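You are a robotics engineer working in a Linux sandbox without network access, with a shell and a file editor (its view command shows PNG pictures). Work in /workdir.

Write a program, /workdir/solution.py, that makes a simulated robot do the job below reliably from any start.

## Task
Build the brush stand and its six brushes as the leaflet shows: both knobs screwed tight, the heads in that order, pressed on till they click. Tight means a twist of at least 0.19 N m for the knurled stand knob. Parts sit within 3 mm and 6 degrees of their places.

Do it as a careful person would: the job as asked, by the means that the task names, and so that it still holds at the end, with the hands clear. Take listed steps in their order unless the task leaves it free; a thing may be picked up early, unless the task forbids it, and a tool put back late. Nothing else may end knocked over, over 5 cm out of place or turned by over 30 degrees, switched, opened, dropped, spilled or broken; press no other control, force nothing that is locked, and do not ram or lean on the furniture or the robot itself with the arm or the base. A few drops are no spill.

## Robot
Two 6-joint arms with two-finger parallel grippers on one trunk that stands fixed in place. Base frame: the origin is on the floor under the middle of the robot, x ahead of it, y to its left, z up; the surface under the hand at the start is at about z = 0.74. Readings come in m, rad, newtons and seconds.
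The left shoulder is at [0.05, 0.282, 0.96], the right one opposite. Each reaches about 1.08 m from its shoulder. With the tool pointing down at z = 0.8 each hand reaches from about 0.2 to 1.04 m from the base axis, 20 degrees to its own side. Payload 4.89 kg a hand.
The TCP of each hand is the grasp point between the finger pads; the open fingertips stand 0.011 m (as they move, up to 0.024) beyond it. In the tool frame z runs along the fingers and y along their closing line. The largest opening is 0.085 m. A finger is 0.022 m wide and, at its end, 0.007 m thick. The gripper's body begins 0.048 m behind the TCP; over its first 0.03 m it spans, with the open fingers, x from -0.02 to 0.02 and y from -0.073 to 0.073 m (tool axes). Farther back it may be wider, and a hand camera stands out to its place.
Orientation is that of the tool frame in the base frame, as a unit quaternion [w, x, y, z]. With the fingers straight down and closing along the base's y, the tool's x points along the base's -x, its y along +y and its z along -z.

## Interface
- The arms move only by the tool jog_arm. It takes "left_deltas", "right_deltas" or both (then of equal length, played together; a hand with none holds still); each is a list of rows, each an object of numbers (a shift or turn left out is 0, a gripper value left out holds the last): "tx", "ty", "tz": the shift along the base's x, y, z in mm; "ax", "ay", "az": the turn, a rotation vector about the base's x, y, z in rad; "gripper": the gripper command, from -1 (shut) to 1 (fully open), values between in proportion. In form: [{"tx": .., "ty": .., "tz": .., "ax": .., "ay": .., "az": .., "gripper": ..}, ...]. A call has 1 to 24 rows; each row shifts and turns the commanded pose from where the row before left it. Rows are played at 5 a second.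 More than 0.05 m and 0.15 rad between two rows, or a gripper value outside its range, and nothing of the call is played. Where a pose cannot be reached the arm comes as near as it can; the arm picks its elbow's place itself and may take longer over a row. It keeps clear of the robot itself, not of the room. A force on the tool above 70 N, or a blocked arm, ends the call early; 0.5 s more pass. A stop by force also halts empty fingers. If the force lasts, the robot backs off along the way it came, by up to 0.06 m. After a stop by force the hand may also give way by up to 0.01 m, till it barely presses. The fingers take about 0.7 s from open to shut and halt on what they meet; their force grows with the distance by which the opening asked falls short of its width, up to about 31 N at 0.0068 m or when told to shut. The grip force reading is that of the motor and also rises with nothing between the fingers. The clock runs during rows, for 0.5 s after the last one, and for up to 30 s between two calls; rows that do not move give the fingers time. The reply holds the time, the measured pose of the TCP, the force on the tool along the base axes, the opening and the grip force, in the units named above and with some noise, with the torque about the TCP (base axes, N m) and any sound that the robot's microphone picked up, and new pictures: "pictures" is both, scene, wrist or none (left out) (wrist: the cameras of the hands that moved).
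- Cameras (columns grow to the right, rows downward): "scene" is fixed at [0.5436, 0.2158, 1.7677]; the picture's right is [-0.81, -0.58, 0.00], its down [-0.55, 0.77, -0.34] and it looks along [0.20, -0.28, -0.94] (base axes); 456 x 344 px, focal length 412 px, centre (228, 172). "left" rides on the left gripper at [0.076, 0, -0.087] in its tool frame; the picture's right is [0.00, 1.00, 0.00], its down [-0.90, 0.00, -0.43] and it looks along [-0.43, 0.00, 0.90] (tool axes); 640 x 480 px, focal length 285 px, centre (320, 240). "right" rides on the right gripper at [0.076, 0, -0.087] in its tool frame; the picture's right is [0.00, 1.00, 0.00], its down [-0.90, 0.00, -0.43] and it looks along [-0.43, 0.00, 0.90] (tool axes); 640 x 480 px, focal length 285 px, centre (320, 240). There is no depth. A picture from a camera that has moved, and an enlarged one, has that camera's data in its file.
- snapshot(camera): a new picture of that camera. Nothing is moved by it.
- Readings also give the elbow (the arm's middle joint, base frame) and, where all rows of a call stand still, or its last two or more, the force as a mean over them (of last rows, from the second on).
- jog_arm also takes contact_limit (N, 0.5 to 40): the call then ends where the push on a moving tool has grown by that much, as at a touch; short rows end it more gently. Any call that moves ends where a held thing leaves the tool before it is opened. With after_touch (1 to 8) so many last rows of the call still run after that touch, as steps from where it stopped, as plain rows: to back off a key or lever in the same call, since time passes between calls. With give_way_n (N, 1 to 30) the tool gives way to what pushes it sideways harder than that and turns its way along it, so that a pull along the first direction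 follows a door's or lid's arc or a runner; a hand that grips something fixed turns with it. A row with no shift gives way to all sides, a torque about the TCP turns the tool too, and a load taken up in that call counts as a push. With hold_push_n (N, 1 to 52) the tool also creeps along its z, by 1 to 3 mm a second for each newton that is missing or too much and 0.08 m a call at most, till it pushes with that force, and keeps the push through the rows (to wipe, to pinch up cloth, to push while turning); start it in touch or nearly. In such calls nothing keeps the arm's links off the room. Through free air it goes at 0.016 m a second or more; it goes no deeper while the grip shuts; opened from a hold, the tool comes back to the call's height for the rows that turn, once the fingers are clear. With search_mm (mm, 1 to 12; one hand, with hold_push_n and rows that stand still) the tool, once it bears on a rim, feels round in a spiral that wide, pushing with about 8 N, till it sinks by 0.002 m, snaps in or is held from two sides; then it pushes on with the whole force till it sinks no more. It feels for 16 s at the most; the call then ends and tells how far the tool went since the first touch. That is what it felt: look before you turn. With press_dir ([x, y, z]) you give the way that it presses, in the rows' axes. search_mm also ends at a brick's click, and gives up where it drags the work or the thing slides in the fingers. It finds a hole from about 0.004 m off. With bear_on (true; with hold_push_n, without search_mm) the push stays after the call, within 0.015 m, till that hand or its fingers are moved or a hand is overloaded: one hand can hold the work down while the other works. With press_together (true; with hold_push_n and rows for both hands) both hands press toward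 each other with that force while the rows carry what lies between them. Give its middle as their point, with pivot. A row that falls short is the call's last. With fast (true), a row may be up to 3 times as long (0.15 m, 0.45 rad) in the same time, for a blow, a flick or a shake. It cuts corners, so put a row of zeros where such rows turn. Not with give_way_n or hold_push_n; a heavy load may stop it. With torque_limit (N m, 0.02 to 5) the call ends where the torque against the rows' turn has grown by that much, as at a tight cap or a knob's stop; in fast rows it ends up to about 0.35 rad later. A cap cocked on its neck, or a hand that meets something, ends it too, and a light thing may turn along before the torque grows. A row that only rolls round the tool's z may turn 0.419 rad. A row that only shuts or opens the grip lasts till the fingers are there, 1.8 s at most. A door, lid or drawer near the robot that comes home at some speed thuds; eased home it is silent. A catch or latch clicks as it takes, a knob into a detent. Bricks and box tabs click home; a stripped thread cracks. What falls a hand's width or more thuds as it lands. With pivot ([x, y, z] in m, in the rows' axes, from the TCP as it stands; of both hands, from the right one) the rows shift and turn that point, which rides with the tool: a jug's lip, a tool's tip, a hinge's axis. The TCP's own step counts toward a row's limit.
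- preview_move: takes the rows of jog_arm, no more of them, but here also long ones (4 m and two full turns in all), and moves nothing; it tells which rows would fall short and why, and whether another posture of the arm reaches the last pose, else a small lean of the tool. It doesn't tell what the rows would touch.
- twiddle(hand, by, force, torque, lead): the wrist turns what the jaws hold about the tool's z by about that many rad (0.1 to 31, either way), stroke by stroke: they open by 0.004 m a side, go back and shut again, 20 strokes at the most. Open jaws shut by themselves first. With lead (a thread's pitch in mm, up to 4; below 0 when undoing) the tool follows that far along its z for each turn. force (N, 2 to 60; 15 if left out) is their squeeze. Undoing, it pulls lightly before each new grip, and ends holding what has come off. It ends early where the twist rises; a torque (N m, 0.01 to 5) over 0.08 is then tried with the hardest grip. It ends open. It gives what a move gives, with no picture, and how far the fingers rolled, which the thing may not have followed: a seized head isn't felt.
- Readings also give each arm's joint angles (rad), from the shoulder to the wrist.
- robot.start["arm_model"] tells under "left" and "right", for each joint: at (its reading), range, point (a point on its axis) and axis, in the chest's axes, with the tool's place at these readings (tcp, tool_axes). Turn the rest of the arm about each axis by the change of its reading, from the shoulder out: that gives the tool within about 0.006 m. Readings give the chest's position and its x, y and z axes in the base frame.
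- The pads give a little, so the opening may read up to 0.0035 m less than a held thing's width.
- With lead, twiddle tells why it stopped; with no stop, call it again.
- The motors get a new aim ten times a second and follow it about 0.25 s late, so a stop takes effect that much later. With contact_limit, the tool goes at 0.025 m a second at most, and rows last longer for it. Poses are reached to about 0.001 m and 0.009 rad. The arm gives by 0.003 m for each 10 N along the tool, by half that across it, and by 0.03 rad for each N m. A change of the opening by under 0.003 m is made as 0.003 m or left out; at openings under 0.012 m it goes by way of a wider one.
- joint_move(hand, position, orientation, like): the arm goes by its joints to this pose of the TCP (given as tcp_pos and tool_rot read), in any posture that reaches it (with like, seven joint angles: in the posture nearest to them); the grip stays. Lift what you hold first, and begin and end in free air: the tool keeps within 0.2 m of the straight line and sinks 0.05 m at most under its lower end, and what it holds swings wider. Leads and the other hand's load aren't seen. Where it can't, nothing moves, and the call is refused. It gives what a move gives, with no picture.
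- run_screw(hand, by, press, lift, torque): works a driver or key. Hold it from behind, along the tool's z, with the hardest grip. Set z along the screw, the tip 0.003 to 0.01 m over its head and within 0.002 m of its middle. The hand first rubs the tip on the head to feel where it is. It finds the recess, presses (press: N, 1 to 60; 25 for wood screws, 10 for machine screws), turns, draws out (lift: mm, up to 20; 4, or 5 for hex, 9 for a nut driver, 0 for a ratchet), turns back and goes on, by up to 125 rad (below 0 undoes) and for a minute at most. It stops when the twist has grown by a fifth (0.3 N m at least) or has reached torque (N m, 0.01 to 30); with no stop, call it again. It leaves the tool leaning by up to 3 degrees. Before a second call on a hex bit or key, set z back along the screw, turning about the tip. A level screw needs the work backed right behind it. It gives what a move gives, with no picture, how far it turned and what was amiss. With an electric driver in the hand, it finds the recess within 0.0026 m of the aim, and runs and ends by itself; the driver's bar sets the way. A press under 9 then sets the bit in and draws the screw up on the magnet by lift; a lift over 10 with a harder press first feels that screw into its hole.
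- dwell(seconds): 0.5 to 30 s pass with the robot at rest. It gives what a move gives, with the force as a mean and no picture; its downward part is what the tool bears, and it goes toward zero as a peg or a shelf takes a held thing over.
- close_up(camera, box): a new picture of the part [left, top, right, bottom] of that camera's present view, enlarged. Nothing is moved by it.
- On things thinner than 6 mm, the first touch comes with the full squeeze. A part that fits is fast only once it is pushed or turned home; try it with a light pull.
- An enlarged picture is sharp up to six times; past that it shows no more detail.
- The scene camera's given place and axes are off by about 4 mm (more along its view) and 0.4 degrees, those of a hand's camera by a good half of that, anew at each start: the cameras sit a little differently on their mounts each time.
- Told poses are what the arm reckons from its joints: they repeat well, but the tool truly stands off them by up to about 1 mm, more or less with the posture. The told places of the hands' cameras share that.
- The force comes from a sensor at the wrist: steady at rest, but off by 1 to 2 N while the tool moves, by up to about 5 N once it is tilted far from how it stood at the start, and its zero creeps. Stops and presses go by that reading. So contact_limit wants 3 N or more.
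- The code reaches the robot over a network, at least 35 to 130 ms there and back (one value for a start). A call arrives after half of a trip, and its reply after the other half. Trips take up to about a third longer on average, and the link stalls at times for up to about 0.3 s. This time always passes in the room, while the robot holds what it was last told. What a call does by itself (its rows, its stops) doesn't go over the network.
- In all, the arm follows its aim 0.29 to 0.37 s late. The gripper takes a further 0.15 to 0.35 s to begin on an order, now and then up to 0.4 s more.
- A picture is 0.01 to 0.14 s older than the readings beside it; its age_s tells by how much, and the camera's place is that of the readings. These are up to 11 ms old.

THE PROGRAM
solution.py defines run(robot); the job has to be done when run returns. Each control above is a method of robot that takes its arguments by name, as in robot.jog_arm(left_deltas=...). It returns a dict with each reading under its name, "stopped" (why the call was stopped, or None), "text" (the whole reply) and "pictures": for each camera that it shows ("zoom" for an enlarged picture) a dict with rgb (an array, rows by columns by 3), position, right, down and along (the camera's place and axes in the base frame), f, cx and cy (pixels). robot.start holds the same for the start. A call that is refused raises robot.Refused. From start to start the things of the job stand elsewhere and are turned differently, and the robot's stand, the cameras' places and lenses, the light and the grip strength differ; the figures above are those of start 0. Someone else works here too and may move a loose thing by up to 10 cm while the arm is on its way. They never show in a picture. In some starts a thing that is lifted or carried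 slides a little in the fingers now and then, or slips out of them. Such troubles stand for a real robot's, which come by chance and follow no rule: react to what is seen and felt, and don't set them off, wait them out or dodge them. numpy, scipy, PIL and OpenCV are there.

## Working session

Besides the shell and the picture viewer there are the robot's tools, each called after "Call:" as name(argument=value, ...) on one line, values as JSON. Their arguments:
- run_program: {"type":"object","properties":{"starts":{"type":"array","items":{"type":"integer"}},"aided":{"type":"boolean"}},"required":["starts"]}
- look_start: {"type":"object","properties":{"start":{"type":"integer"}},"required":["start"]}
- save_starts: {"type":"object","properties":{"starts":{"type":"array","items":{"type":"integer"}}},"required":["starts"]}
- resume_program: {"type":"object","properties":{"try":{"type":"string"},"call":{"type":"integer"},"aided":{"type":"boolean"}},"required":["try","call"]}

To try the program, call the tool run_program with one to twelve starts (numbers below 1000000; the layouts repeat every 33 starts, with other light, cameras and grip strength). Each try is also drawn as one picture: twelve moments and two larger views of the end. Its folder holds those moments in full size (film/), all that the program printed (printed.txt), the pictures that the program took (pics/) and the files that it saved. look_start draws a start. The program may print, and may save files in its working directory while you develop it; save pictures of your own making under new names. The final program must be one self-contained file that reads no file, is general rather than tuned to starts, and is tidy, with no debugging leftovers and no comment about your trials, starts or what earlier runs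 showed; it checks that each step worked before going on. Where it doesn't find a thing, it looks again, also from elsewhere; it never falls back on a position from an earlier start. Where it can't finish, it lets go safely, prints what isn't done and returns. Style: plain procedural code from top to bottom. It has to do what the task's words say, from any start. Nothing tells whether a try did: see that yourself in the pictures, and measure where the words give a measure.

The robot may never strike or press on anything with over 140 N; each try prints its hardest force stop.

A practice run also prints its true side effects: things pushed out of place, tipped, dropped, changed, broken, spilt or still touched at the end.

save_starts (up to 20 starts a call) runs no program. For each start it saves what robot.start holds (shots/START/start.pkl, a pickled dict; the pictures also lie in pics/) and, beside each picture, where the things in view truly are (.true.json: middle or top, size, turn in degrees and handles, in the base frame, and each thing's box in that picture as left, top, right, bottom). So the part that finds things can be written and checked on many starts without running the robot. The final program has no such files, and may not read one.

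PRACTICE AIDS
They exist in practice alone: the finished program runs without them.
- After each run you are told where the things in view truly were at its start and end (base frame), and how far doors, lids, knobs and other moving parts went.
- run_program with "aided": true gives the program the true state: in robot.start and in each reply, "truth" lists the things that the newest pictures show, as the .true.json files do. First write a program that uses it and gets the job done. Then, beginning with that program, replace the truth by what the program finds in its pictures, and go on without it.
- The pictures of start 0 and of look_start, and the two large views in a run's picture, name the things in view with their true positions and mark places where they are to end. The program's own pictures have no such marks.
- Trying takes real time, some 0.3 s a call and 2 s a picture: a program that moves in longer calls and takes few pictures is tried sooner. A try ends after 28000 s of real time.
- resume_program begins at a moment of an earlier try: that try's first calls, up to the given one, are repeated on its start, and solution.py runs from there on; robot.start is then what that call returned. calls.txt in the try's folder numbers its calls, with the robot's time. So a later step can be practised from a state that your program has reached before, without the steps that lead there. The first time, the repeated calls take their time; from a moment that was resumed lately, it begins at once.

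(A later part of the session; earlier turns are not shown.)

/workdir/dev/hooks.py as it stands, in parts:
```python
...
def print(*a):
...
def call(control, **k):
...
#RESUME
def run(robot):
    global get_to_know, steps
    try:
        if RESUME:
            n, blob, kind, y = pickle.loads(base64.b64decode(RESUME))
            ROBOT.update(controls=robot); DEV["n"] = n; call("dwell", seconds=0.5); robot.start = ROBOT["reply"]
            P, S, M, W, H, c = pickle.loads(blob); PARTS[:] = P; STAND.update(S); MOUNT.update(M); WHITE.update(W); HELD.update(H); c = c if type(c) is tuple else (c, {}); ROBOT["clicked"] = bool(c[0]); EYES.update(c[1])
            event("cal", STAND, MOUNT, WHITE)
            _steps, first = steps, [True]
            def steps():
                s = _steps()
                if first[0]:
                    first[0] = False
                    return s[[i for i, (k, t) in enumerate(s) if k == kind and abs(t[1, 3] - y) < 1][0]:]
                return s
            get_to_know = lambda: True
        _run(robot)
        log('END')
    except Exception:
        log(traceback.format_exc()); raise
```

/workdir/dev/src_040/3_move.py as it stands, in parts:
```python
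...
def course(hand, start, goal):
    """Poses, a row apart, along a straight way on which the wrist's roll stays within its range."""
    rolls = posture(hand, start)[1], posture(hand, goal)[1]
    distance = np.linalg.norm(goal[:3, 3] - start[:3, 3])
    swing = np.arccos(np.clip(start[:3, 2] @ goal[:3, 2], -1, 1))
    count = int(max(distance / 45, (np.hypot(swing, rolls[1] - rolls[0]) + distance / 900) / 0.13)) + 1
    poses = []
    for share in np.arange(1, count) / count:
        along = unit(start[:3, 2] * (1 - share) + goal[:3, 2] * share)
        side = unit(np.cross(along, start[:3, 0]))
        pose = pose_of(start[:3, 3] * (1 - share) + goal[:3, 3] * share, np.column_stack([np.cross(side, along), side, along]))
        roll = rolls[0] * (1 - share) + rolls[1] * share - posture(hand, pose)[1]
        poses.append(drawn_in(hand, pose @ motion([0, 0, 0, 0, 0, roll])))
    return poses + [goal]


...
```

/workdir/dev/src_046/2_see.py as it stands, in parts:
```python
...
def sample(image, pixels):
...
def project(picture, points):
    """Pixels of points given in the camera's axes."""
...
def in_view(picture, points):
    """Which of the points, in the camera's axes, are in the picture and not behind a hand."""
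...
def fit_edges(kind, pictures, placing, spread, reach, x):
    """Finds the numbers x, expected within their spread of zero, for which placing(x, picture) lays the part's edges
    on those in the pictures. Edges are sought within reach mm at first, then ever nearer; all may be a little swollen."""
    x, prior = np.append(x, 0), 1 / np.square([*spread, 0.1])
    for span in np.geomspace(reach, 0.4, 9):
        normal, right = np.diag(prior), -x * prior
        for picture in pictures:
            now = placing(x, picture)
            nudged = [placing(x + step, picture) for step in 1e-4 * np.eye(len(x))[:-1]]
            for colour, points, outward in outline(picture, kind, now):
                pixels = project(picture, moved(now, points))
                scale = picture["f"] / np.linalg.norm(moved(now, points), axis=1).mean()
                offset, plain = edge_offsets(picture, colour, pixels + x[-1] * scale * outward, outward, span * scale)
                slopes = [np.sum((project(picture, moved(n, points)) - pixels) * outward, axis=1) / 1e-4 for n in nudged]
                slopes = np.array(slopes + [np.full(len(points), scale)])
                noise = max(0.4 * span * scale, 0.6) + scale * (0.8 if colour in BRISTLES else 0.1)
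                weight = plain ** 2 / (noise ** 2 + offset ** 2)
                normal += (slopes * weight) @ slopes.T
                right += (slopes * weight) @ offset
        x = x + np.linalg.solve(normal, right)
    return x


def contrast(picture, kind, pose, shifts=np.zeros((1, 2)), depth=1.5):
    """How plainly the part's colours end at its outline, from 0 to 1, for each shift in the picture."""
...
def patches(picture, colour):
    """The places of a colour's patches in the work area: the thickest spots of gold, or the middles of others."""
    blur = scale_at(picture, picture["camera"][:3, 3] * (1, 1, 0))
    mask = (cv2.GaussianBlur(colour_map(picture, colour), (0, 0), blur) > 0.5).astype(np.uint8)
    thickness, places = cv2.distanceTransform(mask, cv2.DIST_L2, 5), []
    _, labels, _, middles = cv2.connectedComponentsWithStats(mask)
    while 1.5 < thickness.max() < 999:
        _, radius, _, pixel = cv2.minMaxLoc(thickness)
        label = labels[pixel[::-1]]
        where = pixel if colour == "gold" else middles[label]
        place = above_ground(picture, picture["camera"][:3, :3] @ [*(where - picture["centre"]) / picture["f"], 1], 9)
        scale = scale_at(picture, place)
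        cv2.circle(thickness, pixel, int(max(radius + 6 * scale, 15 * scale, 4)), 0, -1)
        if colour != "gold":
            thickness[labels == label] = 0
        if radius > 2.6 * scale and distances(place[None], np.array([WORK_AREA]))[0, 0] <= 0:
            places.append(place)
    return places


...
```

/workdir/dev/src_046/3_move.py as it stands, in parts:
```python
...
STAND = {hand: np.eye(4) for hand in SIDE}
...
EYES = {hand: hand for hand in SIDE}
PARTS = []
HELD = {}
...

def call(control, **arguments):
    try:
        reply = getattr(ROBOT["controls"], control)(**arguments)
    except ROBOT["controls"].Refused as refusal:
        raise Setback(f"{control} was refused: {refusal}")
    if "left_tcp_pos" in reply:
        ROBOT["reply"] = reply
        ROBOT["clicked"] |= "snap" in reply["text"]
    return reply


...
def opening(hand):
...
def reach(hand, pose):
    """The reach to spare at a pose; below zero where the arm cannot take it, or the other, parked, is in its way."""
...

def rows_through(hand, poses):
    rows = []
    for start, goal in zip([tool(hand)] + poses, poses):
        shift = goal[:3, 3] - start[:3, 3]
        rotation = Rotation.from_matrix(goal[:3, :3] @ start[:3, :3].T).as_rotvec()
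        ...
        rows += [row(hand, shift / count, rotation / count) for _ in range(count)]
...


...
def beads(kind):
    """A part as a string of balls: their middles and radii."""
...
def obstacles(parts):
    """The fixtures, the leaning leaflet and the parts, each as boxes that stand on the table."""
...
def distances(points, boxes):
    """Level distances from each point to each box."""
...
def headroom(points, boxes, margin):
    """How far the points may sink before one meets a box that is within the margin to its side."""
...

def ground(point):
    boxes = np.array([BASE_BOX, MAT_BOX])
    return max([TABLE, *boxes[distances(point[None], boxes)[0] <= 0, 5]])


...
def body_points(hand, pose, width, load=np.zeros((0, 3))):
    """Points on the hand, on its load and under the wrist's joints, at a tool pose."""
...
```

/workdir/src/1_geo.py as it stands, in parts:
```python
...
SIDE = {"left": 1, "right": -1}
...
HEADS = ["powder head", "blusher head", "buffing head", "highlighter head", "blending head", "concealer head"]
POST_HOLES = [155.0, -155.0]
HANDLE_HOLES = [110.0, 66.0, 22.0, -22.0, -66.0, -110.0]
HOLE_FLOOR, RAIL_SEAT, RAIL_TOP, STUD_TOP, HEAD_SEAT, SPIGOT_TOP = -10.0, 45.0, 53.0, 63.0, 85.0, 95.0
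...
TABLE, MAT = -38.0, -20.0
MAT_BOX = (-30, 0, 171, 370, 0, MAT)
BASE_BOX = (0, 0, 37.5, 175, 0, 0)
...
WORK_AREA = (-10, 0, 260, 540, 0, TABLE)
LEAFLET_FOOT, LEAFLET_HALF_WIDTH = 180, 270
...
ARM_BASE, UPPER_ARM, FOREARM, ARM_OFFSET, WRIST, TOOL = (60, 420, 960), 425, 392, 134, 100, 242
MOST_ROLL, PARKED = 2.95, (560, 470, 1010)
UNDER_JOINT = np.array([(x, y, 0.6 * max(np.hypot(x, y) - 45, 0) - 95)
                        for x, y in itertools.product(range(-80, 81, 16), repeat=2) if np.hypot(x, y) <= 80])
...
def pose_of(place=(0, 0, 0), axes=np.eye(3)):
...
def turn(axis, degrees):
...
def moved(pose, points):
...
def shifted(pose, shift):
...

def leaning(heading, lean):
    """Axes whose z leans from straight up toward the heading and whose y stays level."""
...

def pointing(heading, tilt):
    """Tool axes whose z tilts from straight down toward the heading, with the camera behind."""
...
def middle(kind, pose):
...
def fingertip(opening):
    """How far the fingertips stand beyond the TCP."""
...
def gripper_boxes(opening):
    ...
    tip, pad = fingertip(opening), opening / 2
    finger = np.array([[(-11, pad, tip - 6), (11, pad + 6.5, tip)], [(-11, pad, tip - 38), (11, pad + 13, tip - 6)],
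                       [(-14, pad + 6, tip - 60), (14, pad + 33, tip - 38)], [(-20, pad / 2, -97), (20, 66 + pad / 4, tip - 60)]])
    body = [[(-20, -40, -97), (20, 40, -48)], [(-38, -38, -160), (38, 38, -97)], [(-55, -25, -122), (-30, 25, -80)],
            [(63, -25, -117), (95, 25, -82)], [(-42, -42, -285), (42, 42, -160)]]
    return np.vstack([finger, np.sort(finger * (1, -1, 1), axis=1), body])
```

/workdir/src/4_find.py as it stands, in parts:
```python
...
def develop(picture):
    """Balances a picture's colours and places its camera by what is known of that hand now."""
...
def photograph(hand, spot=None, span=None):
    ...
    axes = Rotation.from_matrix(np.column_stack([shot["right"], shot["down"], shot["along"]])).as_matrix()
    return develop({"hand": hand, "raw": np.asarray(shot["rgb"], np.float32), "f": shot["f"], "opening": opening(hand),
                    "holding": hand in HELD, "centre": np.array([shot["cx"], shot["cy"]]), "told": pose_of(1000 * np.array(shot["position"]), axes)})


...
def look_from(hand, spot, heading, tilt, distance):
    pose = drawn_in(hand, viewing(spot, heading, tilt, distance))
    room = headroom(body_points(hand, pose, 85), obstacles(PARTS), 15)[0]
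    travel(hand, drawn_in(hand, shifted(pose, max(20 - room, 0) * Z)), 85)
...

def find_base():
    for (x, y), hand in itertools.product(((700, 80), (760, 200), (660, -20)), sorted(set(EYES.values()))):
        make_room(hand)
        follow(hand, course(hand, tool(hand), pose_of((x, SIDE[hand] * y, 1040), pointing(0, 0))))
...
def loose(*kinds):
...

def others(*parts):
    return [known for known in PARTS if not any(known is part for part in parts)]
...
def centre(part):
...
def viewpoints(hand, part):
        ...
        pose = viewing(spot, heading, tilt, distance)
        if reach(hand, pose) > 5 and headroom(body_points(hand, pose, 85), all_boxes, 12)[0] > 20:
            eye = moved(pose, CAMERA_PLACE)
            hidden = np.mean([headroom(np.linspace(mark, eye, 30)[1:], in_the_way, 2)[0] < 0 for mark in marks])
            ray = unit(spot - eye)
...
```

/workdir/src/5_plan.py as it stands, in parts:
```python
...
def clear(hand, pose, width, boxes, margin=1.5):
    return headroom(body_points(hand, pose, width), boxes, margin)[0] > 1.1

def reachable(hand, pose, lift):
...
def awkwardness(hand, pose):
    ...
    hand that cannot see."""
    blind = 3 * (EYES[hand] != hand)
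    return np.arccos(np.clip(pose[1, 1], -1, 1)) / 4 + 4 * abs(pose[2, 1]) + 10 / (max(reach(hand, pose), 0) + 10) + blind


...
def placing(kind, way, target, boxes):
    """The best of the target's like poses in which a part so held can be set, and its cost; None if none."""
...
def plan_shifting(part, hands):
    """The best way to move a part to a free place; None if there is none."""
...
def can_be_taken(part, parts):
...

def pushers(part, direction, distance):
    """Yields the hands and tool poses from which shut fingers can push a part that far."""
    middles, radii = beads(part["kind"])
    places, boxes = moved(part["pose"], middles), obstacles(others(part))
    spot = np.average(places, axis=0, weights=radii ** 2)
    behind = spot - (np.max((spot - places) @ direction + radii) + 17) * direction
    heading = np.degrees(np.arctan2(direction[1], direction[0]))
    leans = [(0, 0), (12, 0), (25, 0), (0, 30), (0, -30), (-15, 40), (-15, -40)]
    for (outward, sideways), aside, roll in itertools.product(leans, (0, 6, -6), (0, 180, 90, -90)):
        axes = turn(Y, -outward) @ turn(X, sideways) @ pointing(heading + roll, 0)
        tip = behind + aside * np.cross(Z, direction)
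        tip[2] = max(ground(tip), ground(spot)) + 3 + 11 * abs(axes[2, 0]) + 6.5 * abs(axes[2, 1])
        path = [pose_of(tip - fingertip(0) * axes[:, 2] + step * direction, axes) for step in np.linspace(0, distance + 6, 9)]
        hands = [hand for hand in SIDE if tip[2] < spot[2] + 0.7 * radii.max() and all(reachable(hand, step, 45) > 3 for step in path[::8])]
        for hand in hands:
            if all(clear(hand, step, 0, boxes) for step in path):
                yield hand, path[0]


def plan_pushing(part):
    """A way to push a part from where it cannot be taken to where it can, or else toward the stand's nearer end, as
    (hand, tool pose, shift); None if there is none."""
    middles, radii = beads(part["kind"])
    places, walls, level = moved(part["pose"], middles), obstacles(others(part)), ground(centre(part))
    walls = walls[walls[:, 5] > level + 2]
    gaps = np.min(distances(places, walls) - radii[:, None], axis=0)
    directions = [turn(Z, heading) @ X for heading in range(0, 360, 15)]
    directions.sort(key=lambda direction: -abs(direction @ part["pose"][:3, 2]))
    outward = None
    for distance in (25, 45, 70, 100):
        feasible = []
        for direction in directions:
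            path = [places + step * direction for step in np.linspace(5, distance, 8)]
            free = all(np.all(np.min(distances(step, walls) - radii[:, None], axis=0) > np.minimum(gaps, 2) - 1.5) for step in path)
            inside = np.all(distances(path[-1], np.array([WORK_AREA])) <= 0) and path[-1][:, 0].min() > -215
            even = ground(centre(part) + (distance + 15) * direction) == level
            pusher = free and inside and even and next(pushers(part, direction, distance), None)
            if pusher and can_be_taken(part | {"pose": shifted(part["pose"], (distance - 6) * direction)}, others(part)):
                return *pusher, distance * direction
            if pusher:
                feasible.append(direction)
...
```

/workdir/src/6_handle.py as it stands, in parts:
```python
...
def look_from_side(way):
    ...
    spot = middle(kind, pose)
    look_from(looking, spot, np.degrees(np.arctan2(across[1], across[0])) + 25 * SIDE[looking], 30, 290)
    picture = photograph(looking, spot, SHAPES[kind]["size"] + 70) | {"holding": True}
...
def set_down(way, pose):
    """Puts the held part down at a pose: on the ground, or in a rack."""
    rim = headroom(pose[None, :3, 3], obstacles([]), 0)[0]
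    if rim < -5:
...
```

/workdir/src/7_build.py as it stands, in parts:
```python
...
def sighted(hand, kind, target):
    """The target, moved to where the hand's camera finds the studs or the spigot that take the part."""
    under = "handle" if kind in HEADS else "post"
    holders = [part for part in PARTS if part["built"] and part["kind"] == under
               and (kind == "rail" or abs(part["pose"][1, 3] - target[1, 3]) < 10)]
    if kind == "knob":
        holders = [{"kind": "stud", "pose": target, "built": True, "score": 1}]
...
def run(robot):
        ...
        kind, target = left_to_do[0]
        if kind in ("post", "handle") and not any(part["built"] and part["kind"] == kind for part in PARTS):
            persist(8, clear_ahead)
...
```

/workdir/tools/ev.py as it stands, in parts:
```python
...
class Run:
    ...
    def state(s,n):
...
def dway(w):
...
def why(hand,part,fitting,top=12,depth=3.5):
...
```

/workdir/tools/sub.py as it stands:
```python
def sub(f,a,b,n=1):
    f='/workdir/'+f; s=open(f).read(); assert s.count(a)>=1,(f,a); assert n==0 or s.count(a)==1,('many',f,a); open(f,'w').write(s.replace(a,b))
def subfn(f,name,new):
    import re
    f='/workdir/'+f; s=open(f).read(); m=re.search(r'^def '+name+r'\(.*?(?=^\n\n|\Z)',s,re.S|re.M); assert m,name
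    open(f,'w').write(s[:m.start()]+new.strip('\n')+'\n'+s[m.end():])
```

View /workdir/v/m.png

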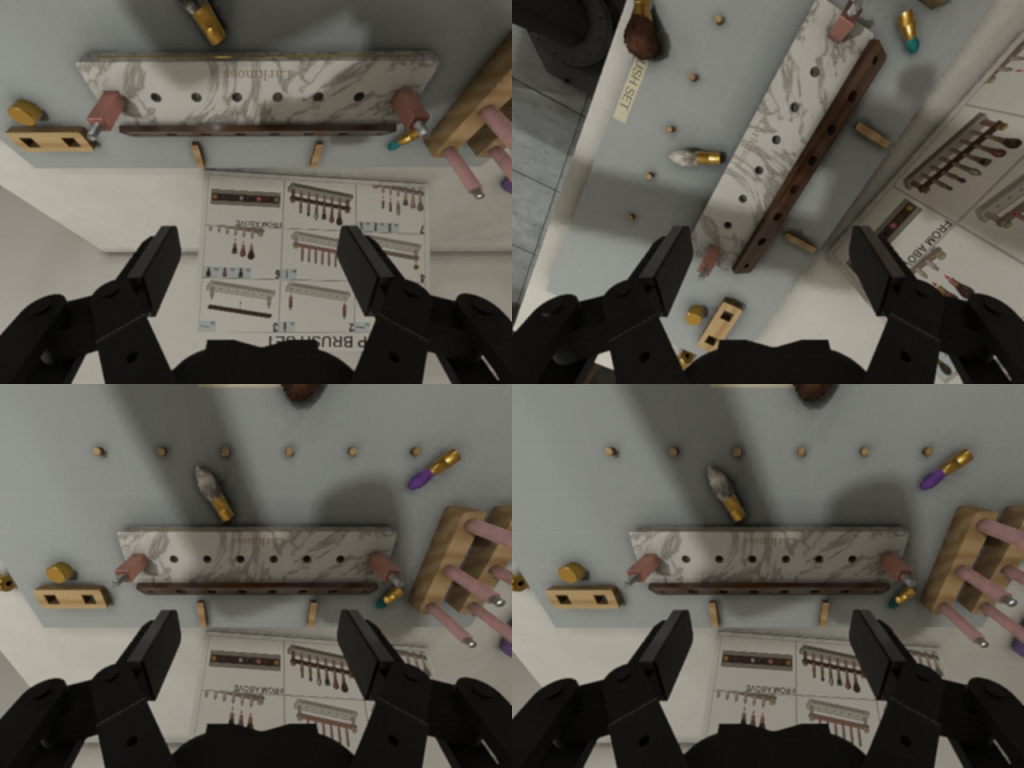

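```bash
cd /workdir && cat > /tmp/t1.py <<'EOF'
exec(open('/workdir/tools/ev.py').read().split("if __name__")[0])
import time
for run,n in (('046_start693',300),('046_start696',300)):
    r=Run(run); R=[e for e in r.ref if e[1]=='inspect' and e[2]=='rail' and e[5]>0.35]
    r.state(R[1][6][0]); part=[p for p in PARTS if p['kind']=='rail'][0]; part['pose']=R[1][4]
    for y0 in (0,100,-100):
        for h in SIDE: STAND[h][1,3]=y0
        part['pose']=R[1][4]; t=time.time()
        a=plan_shifting(part,SIDE); p=plan_pushing(part); print(run,y0,dway(a),p and (p[0],p[1][:3,3].round(),p[2].round()),round(time.time()-t))
        if p:
            for d in (1,0.7):
                part['pose']=shifted(R[1][4],p[2]*d); print('   ',d,dway(plan_shifting(part,SIDE)))
EOF
python3 /tmp/t1.py
```

```text
046_start693 0 None None 1
046_start693 100 None None 1
046_start693 -100 None None 1
046_start696 0 None None 1
046_start696 100 None None 1
046_start696 -100 None None 1
```

```bash
cd /workdir && cat > /tmp/t1.py <<'EOF'
exec(open('/workdir/tools/ev.py').read().split("if __name__")[0])
np.set_printoptions(precision=2,suppress=True,linewidth=200)
for run,n in (('046_start693',300),('046_start696',300)):
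    r=Run(run); R=[e for e in r.ref if e[1]=='inspect' and e[2]=='rail' and e[5]>0.35]
    r.state(R[1][6][0]); part=[p for p in PARTS if p['kind']=='rail'][0]; part['pose']=R[1][4]
    print(part['pose'][:3], [(p['kind'][:4],centre(p).round()) for p in loose('knob',*HEADS) if centre(p)[0]>0])
    for s in (1,-1):
        print(s,[ (h,p[:3,3]) for h,p in itertools.islice(pushers(part,s*Y,45),2)])
        q=part|{'pose':shifted(part['pose'],39*s*Y)}
        print('  take',can_be_taken(q,others(part)))
        middles,radii=beads('rail'); places=moved(part['pose'],middles); walls=obstacles(others(part)); walls=walls[walls[:,5]>MAT+2]
        gaps=np.min(distances(places,walls)-radii[:,None],axis=0); g2=np.min(distances(places+45*s*Y,walls)-radii[:,None],axis=0); bad=g2<=np.minimum(gaps,2)-1.5; print('  ',walls[bad],gaps[bad],g2[bad])
EOF
python3 /tmp/t1.py
```

```text
[[  1.     0.     0.02  56.23]
 [ -0.     1.    -0.     1.34]
 [ -0.02   0.     1.   -20.5 ]] [('knob', array([ 154., -334.,  -29.]))]
1 []
  take False
   [] [] []
-1 []
  take True
   [] [] []
[[  1.    -0.     0.04  55.61]
 [  0.     1.    -0.    -3.85]
 [ -0.04   0.     1.   -20.47]] [('knob', array([  52., -205.,  -11.])), ('blen', array([ 112., -342.,  -10.]))]
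1 []
  take False
   [] [] []
-1 []
  take False
   [[  52.29 -204.87    0.      0.     12.75  -14.  ]
 [  52.29 -204.87    0.      0.     12.75   -8.  ]
 [  52.29 -204.87    0.      0.     11.9    -2.  ]] [ 9.94  9.94 10.79] [-25.99 -25.99 -25.14]
```

```bash
cd /workdir && python3 - <<'EOF'
exec(open('/workdir/tools/sub.py').read())
sub('src/5_plan.py','tip[2] < spot[2] + 0.7 * radii.max()','tip[2] < centre(part)[2] + 0.7 * radii.max()')
EOF
cat > /tmp/t1.py <<'EOF'
exec(open('/workdir/tools/ev.py').read().split("if __name__")[0])
np.set_printoptions(precision=2,suppress=True,linewidth=200)
for run,n in (('046_start693',300),('046_start696',300)):
    r=Run(run); R=[e for e in r.ref if e[1]=='inspect' and e[2]=='rail' and e[5]>0.35]
    r.state(R[1][6][0]); part=[p for p in PARTS if p['kind']=='rail'][0]; part['pose']=R[1][4]
    for s in (1,-1):
        print(s,[ (h,p[:3,3]) for h,p in itertools.islice(pushers(part,s*Y,45),2)])
    part['pose']=shifted(part['pose'],39*Y); why('left',part,False,3,0.5)
EOF
python3 /tmp/t1.py
```

```text
1 [('right', array([  56.01, -194.15,    7.24])), ('right', array([  50.01, -194.15,    7.24]))]
-1 [('left', array([ 56.01, 184.73,   7.24])), ('left', array([ 56.01, 184.73,   7.24]))]
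reach58 room-5.5 z[-0.02  0.17 -0.98] y[-1.    0.    0.02] at[  0. 156.   4.] held36 pt[ 23.    60.9  -34.63] box[  0.04 155.     0.     0.    11.03  42.73]
reach58 room-5.5 z[-0.02  0.17 -0.98] y[ 1.   -0.   -0.02] at[  0. 156.   4.] held36 pt[-23.   -60.9  -34.63] box[  0.04 155.     0.     0.    11.03  42.73]
reach82 room-6.0 z[-0.02 -0.17 -0.98] y[-1.    0.    0.02] at[  0. 156.   4.] held36 pt[-42.5 -14.  -77. ] box[ 70.  250.    0.    0.    5.4  80. ]
1 []
-1 [('left', array([ 61.22, 179.55,   7.24])), ('left', array([ 61.22, 179.55,   7.24]))]
reach78 room-10.9 z[-0.04 -0.17 -0.98] y[-1.   -0.    0.04] at[  0. 156.   4.] held36 pt[-42.5 -14.  -77. ] box[ 70.  250.    0.    0.    3.5  85. ]
reach78 room-13.5 z[-0.04 -0.17 -0.98] y[ 1.    0.   -0.04] at[  0. 156.   4.] held36 pt[ 98.  14. -79.] box[ 70.  310.    0.    0.    5.4  80. ]
reach30 room-17.3 z[-0.04 -0.17 -0.98] y[ 1.    0.   -0.04] at[0. 0. 4.] held36 pt[ 11.   -21.    22.37] box[  0.    0.   37.5 175.    0.    0. ]
```

```bash
cd /workdir && python3 - <<'EOF'
exec(open('/workdir/tools/sub.py').read())
sub('src/5_plan.py','for distance in (25, 45, 70, 100):','for distance in (25, 50, 75, 100):')
EOF
cat > /tmp/t1.py <<'EOF'
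exec(open('/workdir/tools/ev.py').read().split("if __name__")[0])
import time
for run,n in (('046_start693',300),('046_start696',300)):
    r=Run(run); R=[e for e in r.ref if e[1]=='inspect' and e[2]=='rail' and e[5]>0.35]
    r.state(R[1][6][0]); part=[p for p in PARTS if p['kind']=='rail'][0]; part['pose']=R[1][4]
    for y0 in (0,100,-100):
        for h in SIDE: STAND[h][1,3]=y0
        part['pose']=R[1][4]; t=time.time()
        a=plan_shifting(part,SIDE); p=plan_pushing(part); print(run,y0,dway(a),p and (p[0],p[1][:3,3].round(),p[2].round()),round(time.time()-t))
        if p:
            for d in (1,0.7):
                part['pose']=shifted(R[1][4],p[2]*d); print('   ',d,dway(plan_shifting(part,SIDE)))
EOF
python3 /tmp/t1.py
```

```text
046_start693 0 None ('right', array([  56., -194.,    7.]), array([ 0., 50.,  0.])) 3
    1 left cost3.2 tcp[  0.   151.81  27.76] tilt10 held36.0 w50 [105.   0.  -9.]
    0.7 None
046_start693 100 None ('right', array([  56., -194.,    7.]), array([ 0., 50.,  0.])) 3
    1 left cost3.2 tcp[  0.   151.81  27.76] tilt10 held36.0 w50 [105.   0.  -9.]
    0.7 None
046_start693 -100 None ('right', array([  56., -194.,    7.]), array([ 0., 50.,  0.])) 4
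    1 None
    0.7 None
046_start696 0 None None 1
046_start696 100 None None 1
046_start696 -100 None None 1
```

```bash
cd /workdir && tools/build.sh final && awk 'length>120{print FILENAME":"FNR": "length}' src/*.py | wc -l; awk 'length>125{print FILENAME":"FNR": "length}' src/*.py | tr '\n' ' '; python3 - <<'EOF'
import re,ast
s=open('/workdir/solution.py').read(); t=ast.parse(s)
names=[n.name for n in t.body if isinstance(n,(ast.FunctionDef,ast.ClassDef))]
for n in t.body:
    if isinstance(n,ast.Assign):
        for x in ast.walk(n.targets[0]):
            if isinstance(x,ast.Name): names.append(x.id)
print('\nunused',[n for n in names if len(re.findall(r'\b'+n+r'\b',s))<2])
print('nodoc',[n.name for n in t.body if isinstance(n,ast.FunctionDef) and not ast.get_docstring(n) and n.end_lineno-n.lineno>5])
EOF
python3 -m pyflakes --version; python3 -m pycodestyle --version
```

```text
33
src/1_geo.py:177: 130 src/2_see.py:159: 127 src/3_move.py:83: 127 src/3_move.py:87: 129 src/3_move.py:92: 127 src/3_move.py:204: 139 src/3_move.py:240: 129 src/4_find.py:26: 149 src/4_find.py:47: 139 src/4_find.py:127: 133 src/4_find.py:219: 128 src/5_plan.py:46: 137 src/5_plan.py:53: 134 src/5_plan.py:124: 130 src/5_plan.py:127: 135 src/5_plan.py:178: 126 src/5_plan.py:179: 148 src/5_plan.py:199: 132 src/6_handle.py:95: 128 src/7_build.py:7: 135 src/7_build.py:8: 132 src/7_build.py:126: 130 
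unused ['run']
nodoc ['call', 'rows_through', 'find_base', 'run']
python3.13: No module named pyflakes
python3.13: No module named pycodestyle
```

```bash
cd /workdir && awk 'length>120{print FILENAME":"FNR": "$0}' src/*.py | sed 's#src/##'
```

```text
1_geo.py:26: FITS = {"post": (0, -6), "rail": (STUD_TOP, RAIL_SEAT + 3.5), "knob": (STUD_TOP, STUD_TOP - 1.5), "handle": (RAIL_TOP, -5)}
1_geo.py:177:                        [(-14, pad + 6, tip - 60), (14, pad + 33, tip - 38)], [(-20, pad / 2, -97), (20, 66 + pad / 4, tip - 60)]])
2_see.py:58:     hidden = np.any(np.all(abs(passing - walls[:, :2]) < walls[:, 2:4], axis=2) & (places[:, 2:] < walls[:, 5] - 3), axis=1)
2_see.py:131:     on those in the pictures. Edges are sought within reach mm at first, then ever nearer; all may be a little swollen."""
2_see.py:142:                 slopes = [np.sum((project(picture, moved(n, points)) - pixels) * outward, axis=1) / 1e-4 for n in nudged]
2_see.py:159:         scores[colour] = np.mean(sample(match, pixels - step * outward) * (1 - sample(match, pixels + step * outward)), axis=1)
3_move.py:83:     """Poses, a row apart, along a straight way on which the wrist's roll stays within its range. A loaded hand goes slower."""
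3_move.py:87:     count = int(max(distance / (26 if hand in HELD else 45), (np.hypot(swing, rolls[1] - rolls[0]) + distance / 900) / 0.13)) + 1
3_move.py:92:         pose = pose_of(start[:3, 3] * (1 - share) + goal[:3, 3] * share, np.column_stack([np.cross(side, along), side, along]))
3_move.py:185:     boxes += [(foot + 200 + near, 0, 200, LEAFLET_HALF_WIDTH, 0, TABLE + 1.2 * far) for near, far in zip(slope, slope[1:])]
3_move.py:204:     near = np.all(abs((low + high)[:2] / 2 - boxes[:, :2]) < (high - low)[:2] / 2 + boxes[:, 2:4] + boxes[:, 4:5] + np.max(margin), axis=1)
3_move.py:240:         halves = [shifted(a, (b[:3, 3] - a[:3, 3]) * share) for a, b in zip(ends[:1] + across, across) for share in (0.33, 0.67)]
4_find.py:26:                     "holding": hand in HELD, "centre": np.array([shot["cx"], shot["cy"]]), "told": pose_of(1000 * np.array(shot["position"]), axes)})
4_find.py:47:     grey = sample(picture["rgb"].mean(axis=2), project(picture, points)) * in_view(picture, points.reshape(-1, 3)).reshape(cells.shape[:2])
4_find.py:127:     return part["score"] > (min(needed, 0.42) if part["score"] and np.all(abs(centre(part) - (0, 0, 80)) < (6, 165, 70)) else needed)
4_find.py:219:     spot, heading, lean = middle(kind, pose), *np.degrees([np.arctan2(along[1], along[0]), np.arccos(np.clip(along[2], -1, 1))])
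4_find.py:250:     # No two parts are in one place: a built one there was mistaken for this one, and a loose one is this one noted twice.
5_plan.py:23:     return np.arccos(np.clip(pose[1, 1], -1, 1)) / 4 + 4 * abs(pose[2, 1]) + 10 / (max(reach(hand, pose), 0) + 10) + blind
5_plan.py:46:         ways += [(cost + 1, shifted(pose, aside * X), width) for cost, pose, width in ways for aside in (4, -4) if abs(pose[2, 2]) > 0.9]
5_plan.py:53:         ways += [(3 + abs(aside) / 5 + abs(skew) / 6, pose_of((0, aside, size / 2), np.column_stack([Y, Z, X]) @ turn(Z, skew)), size)
5_plan.py:123:     spots = [np.array([x, y - STAND["left"][1, 3], MAT + height]) for x in (-165, -150, -80) for y in range(-210, 211, 15)]
5_plan.py:124:     for room, spot in itertools.product((18, 9), sorted(spots, key=lambda spot: abs(spot[1] - part["pose"][1, 3]) / 3 + spot[0])):
5_plan.py:127:             if np.min(distances(places, boxes) - radii[:, None]) > room and np.all(distances(places, np.array([MAT_BOX]))[:, 0] <= 0) \
5_plan.py:133:     """The lots of places to try for a part, best first: a knob is stood up if it can be, and the rail has its supports."""
5_plan.py:178:         path = [pose_of(tip - fingertip(0) * axes[:, 2] + step * direction, axes) for step in np.linspace(0, distance + 6, 9)]
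5_plan.py:179:         hands = [hand for hand in SIDE if tip[2] < centre(part)[2] + 0.7 * radii.max() and all(reachable(hand, step, 45) > 3 for step in path[::8])]
5_plan.py:199:             free = all(np.all(np.min(distances(step, walls) - radii[:, None], axis=0) > np.minimum(gaps, 2) - 1.5) for step in path)
5_plan.py:203:             if pusher and can_be_taken(part | {"pose": shifted(part["pose"], (distance - 6) * direction)}, others(part)):
6_handle.py:95:     slip = max(np.arange(-3, 20.0), key=lambda slip: contrast(picture, kind, shifted(before, -slip * Z))[0] - 0.002 * abs(slip))
7_build.py:7:     jobs = [("post", y, HOLE_FLOOR) for y in POST_HOLES] + [("rail", 0, RAIL_SEAT)] + [("knob", y, RAIL_TOP) for y in POST_HOLES[::-1]]
7_build.py:8:     jobs += [("handle", y, HOLE_FLOOR) for y in HANDLE_HOLES[::-1]] + [(kind, y, HEAD_SEAT) for kind, y in zip(HEADS, HANDLE_HOLES)]
7_build.py:126:     there = [part for part in PARTS if part["built"] and part["kind"] == kind and np.linalg.norm(part["pose"][:3, 3] - spot) < 20]
7_build.py:155:     stand = [{"kind": kind, "pose": pose} for kind, pose in steps() if part["kind"] in HEADS or kind in ("post", "rail")]
```

```bash
cd /workdir && cat > /tmp/e3.py <<'EOF'
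exec(open('/workdir/tools/sub.py').read())
G,S,M,F,P,H,B=['src/'+n+'.py' for n in '1_geo 2_see 3_move 4_find 5_plan 6_handle 7_build'.split()]
sub(G,'''FITS = {"post": (0, -6), "rail": (STUD_TOP, RAIL_SEAT + 3.5), "knob": (STUD_TOP, STUD_TOP - 1.5), "handle": (RAIL_TOP, -5)}''',
'''FITS = {"post": (0, -6), "rail": (STUD_TOP, RAIL_SEAT + 3.5), "knob": (STUD_TOP, STUD_TOP - 1.5),
        "handle": (RAIL_TOP, -5)}''')
sub(G,'''    finger = np.array([[(-11, pad, tip - 6), (11, pad + 6.5, tip)], [(-11, pad, tip - 38), (11, pad + 13, tip - 6)],
                       [(-14, pad + 6, tip - 60), (14, pad + 33, tip - 38)], [(-20, pad / 2, -97), (20, 66 + pad / 4, tip - 60)]])''',
'''    finger = np.array([[(-11, pad, tip - 6), (11, pad + 6.5, tip)],
                       [(-11, pad, tip - 38), (11, pad + 13, tip - 6)],
                       [(-14, pad + 6, tip - 60), (14, pad + 33, tip - 38)],
                       [(-20, pad / 2, -97), (20, 66 + pad / 4, tip - 60)]])''')
sub(S,'''    hidden = np.any(np.all(abs(passing - walls[:, :2]) < walls[:, 2:4], axis=2) & (places[:, 2:] < walls[:, 5] - 3), axis=1)
''','''    crossed = np.all(abs(passing - walls[:, :2]) < walls[:, 2:4], axis=2)
    hidden = np.any(crossed & (places[:, 2:] < walls[:, 5] - 3), axis=1)
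''')
sub(S,'''    """Finds the numbers x, expected within their spread of zero, for which placing(x, picture) lays the part's edges
    on those in the pictures. Edges are sought within reach mm at first, then ever nearer; all may be a little swollen."""''',
'''    """Finds the numbers x, expected within their spread of zero, for which placing(x, picture) lays the part's edges
    on those in the pictures. Edges are sought within reach mm at first, then ever nearer. One more number, put
    after the others, tells by how much all edges seem swollen."""''')
sub(S,'''                slopes = [np.sum((project(picture, moved(n, points)) - pixels) * outward, axis=1) / 1e-4 for n in nudged]
                slopes = np.array(slopes + [np.full(len(points), scale)])
''','''                changes = np.array([project(picture, moved(other_pose, points)) - pixels for other_pose in nudged])
                slopes = np.vstack([np.sum(changes * outward, axis=2) / 1e-4, np.full(len(points), scale)])
''')
sub(S,'''        scores[colour] = np.mean(sample(match, pixels - step * outward) * (1 - sample(match, pixels + step * outward)), axis=1)
''','''        inside, outside = sample(match, pixels - step * outward), sample(match, pixels + step * outward)
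        scores[colour] = np.mean(inside * (1 - outside), axis=1)
''')
sub(S,'''distances(place[None], np.array([WORK_AREA]))[0, 0] <= 0:''','''over(WORK_AREA, place):''')
sub(M,'''def call(control, **arguments):
''','''def call(control, **arguments):
    """Calls one of the robot's controls, keeps its readings and listens for a head's click."""
''')
sub(M,'''    """Poses, a row apart, along a straight way on which the wrist's roll stays within its range. A loaded hand goes slower."""''',
'''    """Poses, a row apart, along a straight way on which the wrist's roll stays within its range."""''')
sub(M,'''    count = int(max(distance / (26 if hand in HELD else 45), (np.hypot(swing, rolls[1] - rolls[0]) + distance / 900) / 0.13)) + 1
''','''    stride = LOADED_STRIDE if hand in HELD else STRIDE
    count = int(max(distance / stride, (np.hypot(swing, rolls[1] - rolls[0]) + distance / 900) / 0.13)) + 1
''')
sub(G,'''MOST_ROLL, PARKED = 2.95, (560, 470, 1010)
''','''MOST_ROLL, PARKED, STRIDE, LOADED_STRIDE = 2.95, (560, 470, 1010), 45, 26
''')
sub(M,'''        pose = pose_of(start[:3, 3] * (1 - share) + goal[:3, 3] * share, np.column_stack([np.cross(side, along), side, along]))
''','''        axes = np.column_stack([np.cross(side, along), side, along])
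        pose = pose_of(start[:3, 3] * (1 - share) + goal[:3, 3] * share, axes)
''')
sub(M,'''def rows_through(hand, poses):
''','''def rows_through(hand, poses):
    """The rows, none of them too long, that lead from where the tool is through the poses."""
''')
sub(M,'''    boxes += [(foot + 200 + near, 0, 200, LEAFLET_HALF_WIDTH, 0, TABLE + 1.2 * far) for near, far in zip(slope, slope[1:])]
''','''    for near, far in zip(slope, slope[1:]):
        boxes.append((foot + 200 + near, 0, 200, LEAFLET_HALF_WIDTH, 0, TABLE + 1.2 * far))
''')
sub(M,'''    near = np.all(abs((low + high)[:2] / 2 - boxes[:, :2]) < (high - low)[:2] / 2 + boxes[:, 2:4] + boxes[:, 4:5] + np.max(margin), axis=1)
    heights = points[:, 2:] - boxes[near, 5]
    return np.where(distances(points, boxes[near]) <= np.reshape(margin, (-1, 1, 1)), heights, 999).min(axis=(1, 2))
''','''    extent = (high - low)[:2] / 2 + boxes[:, 2:4] + boxes[:, 4:5] + margin
    near = boxes[np.all(abs((low + high)[:2] / 2 - boxes[:, :2]) < extent, axis=1)]
    return np.where(distances(points, near) <= margin, points[:, 2:] - near[:, 5], 999).min()
''')
sub(M,'''def ground(point):
    boxes = np.array([BASE_BOX, MAT_BOX])
    return max([TABLE, *boxes[distances(point[None], boxes)[0] <= 0, 5]])
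''','''def over(box, points):
    return np.all(distances(np.atleast_2d(points), np.array([box])) <= 0)


def ground(point):
    return next((box[5] for box in (BASE_BOX, MAT_BOX) if over(box, point)), TABLE)
''')
sub(M,'''        halves = [shifted(a, (b[:3, 3] - a[:3, 3]) * share) for a, b in zip(ends[:1] + across, across) for share in (0.33, 0.67)]
        room = min(headroom(body_points(hand, pose, widest, load), boxes, 12)[0] for pose in across[:-1] + halves)
''','''        between = [shifted(pose, (following - pose)[:3, 3] * share)
                   for pose, following in zip(ends[:1] + across, across) for share in (0.33, 0.67)]
        room = min(headroom(body_points(hand, pose, widest, load), boxes, 12) for pose in across[:-1] + between)
''')
sub(F,'''    return develop({"hand": hand, "raw": np.asarray(shot["rgb"], np.float32), "f": shot["f"], "opening": opening(hand),
                    "holding": hand in HELD, "centre": np.array([shot["cx"], shot["cy"]]), "told": pose_of(1000 * np.array(shot["position"]), axes)})
''','''    return develop({"hand": hand, "opening": opening(hand), "holding": hand in HELD,
                    "raw": np.asarray(shot["rgb"], np.float32), "told": pose_of(1000 * np.array(shot["position"]), axes),
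                    "f": shot["f"], "centre": np.array([shot["cx"], shot["cy"]])})
'''.replace('''"raw": np.asarray(shot["rgb"], np.float32), "told": pose_of(1000 * np.array(shot["position"]), axes),
                    "f": shot["f"], "centre": np.array([shot["cx"], shot["cy"]])})''','''"f": shot["f"], "centre": np.array([shot["cx"], shot["cy"]]),
                    "told": pose_of(1000 * np.array(shot["position"]), axes), "raw": np.float32(shot["rgb"])})'''))
sub(F,"obstacles(PARTS), 15)[0]","obstacles(PARTS), 15)")
sub(F,"all_boxes, 12)[0] > 20","all_boxes, 12) > 20")
sub(F,"in_the_way, 2)[0] < 0","in_the_way, 2) < 0")
sub(P,"boxes, margin)[0] > 1.1","boxes, margin) > 1.1")
sub(H,"obstacles([]), 0)[0]","obstacles([]), 0)")
sub(F,'''    grey = sample(picture["rgb"].mean(axis=2), project(picture, points)) * in_view(picture, points.reshape(-1, 3)).reshape(cells.shape[:2])
''','''    seen = in_view(picture, points.reshape(-1, 3)).reshape(cells.shape[:2])
    grey = sample(picture["rgb"].mean(axis=2), project(picture, points)) * seen
''')
sub(F,'''def find_base():
''','''def find_base():
    """Looks for the base from above, notes where the racked parts belong beside it, and tells which hand saw it."""
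''')
sub(F,'''    return part["score"] > (min(needed, 0.42) if part["score"] and np.all(abs(centre(part) - (0, 0, 80)) < (6, 165, 70)) else needed)
''','''    on_stand = "pose" in part and np.all(abs(centre(part) - (0, 0, 80)) < (6, 165, 70))
    return part["score"] > (min(needed, 0.42) if on_stand else needed)
''')
sub(F,'''    spot, heading, lean = middle(kind, pose), *np.degrees([np.arctan2(along[1], along[0]), np.arccos(np.clip(along[2], -1, 1))])
''','''    spot, heading, lean = middle(kind, pose), heading_of(along), np.degrees(np.arccos(np.clip(along[2], -1, 1)))
''')
sub(G,'''def leaning(heading, lean):''','''def heading_of(direction):
    return np.degrees(np.arctan2(direction[1], direction[0]))


def leaning(heading, lean):''')
sub(H,"np.degrees(np.arctan2(across[1], across[0]))","heading_of(across)")
sub(F,'''    # No two parts are in one place: a built one there was mistaken for this one, and a loose one is this one noted twice.''',
'''    # No two parts are in one place: a built one there was mistaken for this one, a loose one is this one noted twice.''')
sub(P,'''    blind = 3 * (EYES[hand] != hand)
    return np.arccos(np.clip(pose[1, 1], -1, 1)) / 4 + 4 * abs(pose[2, 1]) + 10 / (max(reach(hand, pose), 0) + 10) + blind
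''','''    turned, tilted = np.arccos(np.clip(pose[1, 1], -1, 1)), abs(pose[2, 1])
    return turned / 4 + 4 * tilted + 10 / (max(reach(hand, pose), 0) + 10) + 3 * (EYES[hand] != hand)
''')
sub(P,'''        ways += [(cost + 1, shifted(pose, aside * X), width) for cost, pose, width in ways for aside in (4, -4) if abs(pose[2, 2]) > 0.9]
''','''        ways += [(cost + 1, shifted(pose, aside * X), width)
                 for cost, pose, width in ways for aside in (4, -4) if abs(pose[2, 2]) > 0.9]
''')
sub(P,'''        ways += [(3 + abs(aside) / 5 + abs(skew) / 6, pose_of((0, aside, size / 2), np.column_stack([Y, Z, X]) @ turn(Z, skew)), size)
                 for aside, skew in offsets]
''','''        for aside, skew in offsets:
            pose = pose_of((0, aside, size / 2), np.column_stack([Y, Z, X]) @ turn(Z, skew))
            ways.append((3 + abs(aside) / 5 + abs(skew) / 6, pose, size))
''')
sub(P,'''    spots = [np.array([x, y - STAND["left"][1, 3], MAT + height]) for x in (-165, -150, -80) for y in range(-210, 211, 15)]
    for room, spot in itertools.product((18, 9), sorted(spots, key=lambda spot: abs(spot[1] - part["pose"][1, 3]) / 3 + spot[0])):
''','''    spots = [np.array([x, y - STAND["left"][1, 3], MAT + height])
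             for x in (-165, -150, -80) for y in range(-210, 211, 15)]
    spots.sort(key=lambda spot: abs(spot[1] - part["pose"][1, 3]) / 3 + spot[0])
    for room, spot in itertools.product((18, 9), spots):
''')
sub(P,'''            if np.min(distances(places, boxes) - radii[:, None]) > room and np.all(distances(places, np.array([MAT_BOX]))[:, 0] <= 0) \\
                    and places[:, 0].min() > -185:
''','''            gap = np.min(distances(places, boxes) - radii[:, None])
            if gap > room and over(MAT_BOX, places) and places[:, 0].min() > -185:
''')
sub(P,'''"""The lots of places to try for a part, best first: a knob is stood up if it can be, and the rail has its supports."""''',
'''"""The lots of places to try for a part, best first: the rail has its supports; a knob is stood up if it can be."""''')
subfn(P,'pushers','''
def pushers(part, direction, distance):
    """Yields the hands and tool poses from which shut fingers can push a part that far."""
    middles, radii = beads(part["kind"])
    places, boxes = moved(part["pose"], middles), obstacles(others(part))
    spot = np.average(places, axis=0, weights=radii ** 2)
    behind = spot - (np.max((spot - places) @ direction + radii) + 17) * direction
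    leans = [(0, 0), (12, 0), (25, 0), (0, 30), (0, -30), (-15, 40), (-15, -40)]
    for (outward, sideways), aside, roll in itertools.product(leans, (0, 6, -6), (0, 180, 90, -90)):
        axes = turn(Y, -outward) @ turn(X, sideways) @ pointing(heading_of(direction) + roll, 0)
        tip = behind + aside * np.cross(Z, direction)
        tip[2] = max(ground(tip), ground(spot)) + 3 + 11 * abs(axes[2, 0]) + 6.5 * abs(axes[2, 1])
        if tip[2] < centre(part)[2] + 0.7 * radii.max():
            start = pose_of(tip - fingertip(0) * axes[:, 2], axes)
            path = [shifted(start, step * direction) for step in np.linspace(0, distance + 6, 9)]
            for hand in SIDE:
                within_reach = min(reachable(hand, start, 45), reachable(hand, path[-1], 45)) > 3
                if within_reach and all(clear(hand, step, 0, boxes) for step in path):
                    yield hand, start
''')
subfn(P,'plan_pushing','''
def plan_pushing(part):
    """A way to push a part from where it cannot be taken to where it can, or else toward the stand's nearer end, as
    (hand, tool pose, shift); None if there is none."""
    directions = [turn(Z, heading) @ X for heading in range(0, 360, 15)]
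    directions.sort(key=lambda direction: -abs(direction @ part["pose"][:3, 2]))
    outward = None
    for distance in (25, 50, 75, 100):
        feasible = []
        for direction in directions:
            pusher = can_slide(part, direction, distance) and next(pushers(part, direction, distance), None)
            pushed = part | {"pose": shifted(part["pose"], (distance - 6) * direction)}
            if pusher and can_be_taken(pushed, others(part)):
                return *pusher, distance * direction
            if pusher:
                feasible.append(direction)
                if direction[1] * np.sign(centre(part)[1]) > 0.9 and abs(centre(part)[1]) < 190:
                    outward = *pusher, distance * direction
        directions = feasible
    return outward
''')
sub(P,'''def pushers(part, direction, distance):''','''def can_slide(part, direction, distance):
    """Whether a part can slide that far on its ground without meeting anything or nearing the table's edge."""
    middles, radii = beads(part["kind"])
    walls, level = obstacles(others(part)), ground(centre(part))
    path = [moved(part["pose"], middles) + step * direction for step in (0, *np.linspace(5, distance, 8))]
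    gaps = np.array([np.min(distances(places, walls[walls[:, 5] > level + 2]) - radii[:, None], axis=0) for places in path])
    return (np.all(gaps > np.minimum(gaps[0], 2) - 1.5) and over(WORK_AREA, path[-1]) and path[-1][:, 0].min() > -215
            and ground(centre(part) + (distance + 15) * direction) == level)


def pushers(part, direction, distance):'''.replace('''    walls, level = obstacles(others(part)), ground(centre(part))
''','''    boxes, level = obstacles(others(part)), ground(centre(part))
    walls = boxes[boxes[:, 5] > level + 2]
''').replace("walls[walls[:, 5] > level + 2]) - radii","walls) - radii"))
sub(H,'''    slip = max(np.arange(-3, 20.0), key=lambda slip: contrast(picture, kind, shifted(before, -slip * Z))[0] - 0.002 * abs(slip))
''','''    slip = max(np.arange(-3, 20.0),
               key=lambda slip: contrast(picture, kind, shifted(before, -slip * Z))[0] - 0.002 * abs(slip))
''')
sub(B,'''    jobs = [("post", y, HOLE_FLOOR) for y in POST_HOLES] + [("rail", 0, RAIL_SEAT)] + [("knob", y, RAIL_TOP) for y in POST_HOLES[::-1]]
    jobs += [("handle", y, HOLE_FLOOR) for y in HANDLE_HOLES[::-1]] + [(kind, y, HEAD_SEAT) for kind, y in zip(HEADS, HANDLE_HOLES)]
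''','''    jobs = [("post", y, HOLE_FLOOR) for y in POST_HOLES] + [("rail", 0, RAIL_SEAT)]
    jobs += [("knob", y, RAIL_TOP) for y in POST_HOLES[::-1]] + [("handle", y, HOLE_FLOOR) for y in HANDLE_HOLES[::-1]]
    jobs += [(kind, y, HEAD_SEAT) for kind, y in zip(HEADS, HANDLE_HOLES)]
''')
sub(B,'''    there = [part for part in PARTS if part["built"] and part["kind"] == kind and np.linalg.norm(part["pose"][:3, 3] - spot) < 20]
''','''    there = [part for part in built(kind) if np.linalg.norm(part["pose"][:3, 3] - spot) < 20]
''')
sub(F,'''def others(*parts):''','''def built(kind):
    return [part for part in PARTS if part["built"] and part["kind"] == kind]


def others(*parts):''')
sub(B,'''    under = "handle" if kind in HEADS else "post"
    holders = [part for part in PARTS if part["built"] and part["kind"] == under
               and (kind == "rail" or abs(part["pose"][1, 3] - target[1, 3]) < 10)]
''','''    holders = [part for part in built("handle" if kind in HEADS else "post")
               if kind == "rail" or abs(part["pose"][1, 3] - target[1, 3]) < 10]
''')
sub(B,'''not any(part["built"] and part["kind"] == kind for part in PARTS):''','''not built(kind):''')
sub(B,'''    stand = [{"kind": kind, "pose": pose} for kind, pose in steps() if part["kind"] in HEADS or kind in ("post", "rail")]
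''','''    stand = [{"kind": kind, "pose": pose} for kind, pose in steps()
             if part["kind"] in HEADS or kind in ("post", "rail")]
''')
sub(B,'''def run(robot):
''','''def run(robot):
    """Finds everything, then takes the leaflet's steps in turn; each is checked before the next begins."""
''')
EOF
python3 /tmp/e3.py && tools/build.sh final; awk 'length>120{print FILENAME":"FNR": "$0}' src/*.py; grep -n "headroom(" src/*.py | grep "\[0\]"; grep -n "headroom(" tools/*.py dev/hooks.py dev/mc2.py | cut -c1-100; python3 /tmp/t1.py | head -4; timeout 500 python3 dev/mc2.py 5 8 front,behind,end
```

```text
046_start693 0 None ('right', array([  56., -194.,    7.]), array([ 0., 50.,  0.])) 4
    1 left cost3.2 tcp[  0.   151.81  27.76] tilt10 held36.0 w50 [105.   0.  -9.]
    0.7 None
046_start693 100 None ('right', array([  56., -194.,    7.]), array([ 0., 50.,  0.])) 4
shift front high 0 61 [-73.  96. -10.] [-0.84  0.54  0.07] gap-0 12s
fit front knob 1 -91 [-50.  61. -11.] [0. 0. 1.] gap-0 0s
push front blen 2 95 [-47.  55. -12.] [0.13 0.99 0.01] gap-0 138s
shift end hand 3 11 [ 75. 186. -13.] [-0.42 -0.91  0.  ] gap7 3s
shift end blen 4 79 [ -37. -206.  -12.] [0.08 1.   0.01] gap4 13s
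shift behind hand 5 -59 [114.  54. -13.] [ 0.92 -0.39  0.  ] gap6 1s
shift end blen 6 11 [ 54. 202. -12.] [-0.16 -0.99  0.01] gap0 6s
shift behind blen 7 28 [107.  42. -12.] [ 0.3  -0.95  0.01] gap7 10s
```

```bash
cd /workdir && tools/build.sh dev
```

```text
(no output)
```

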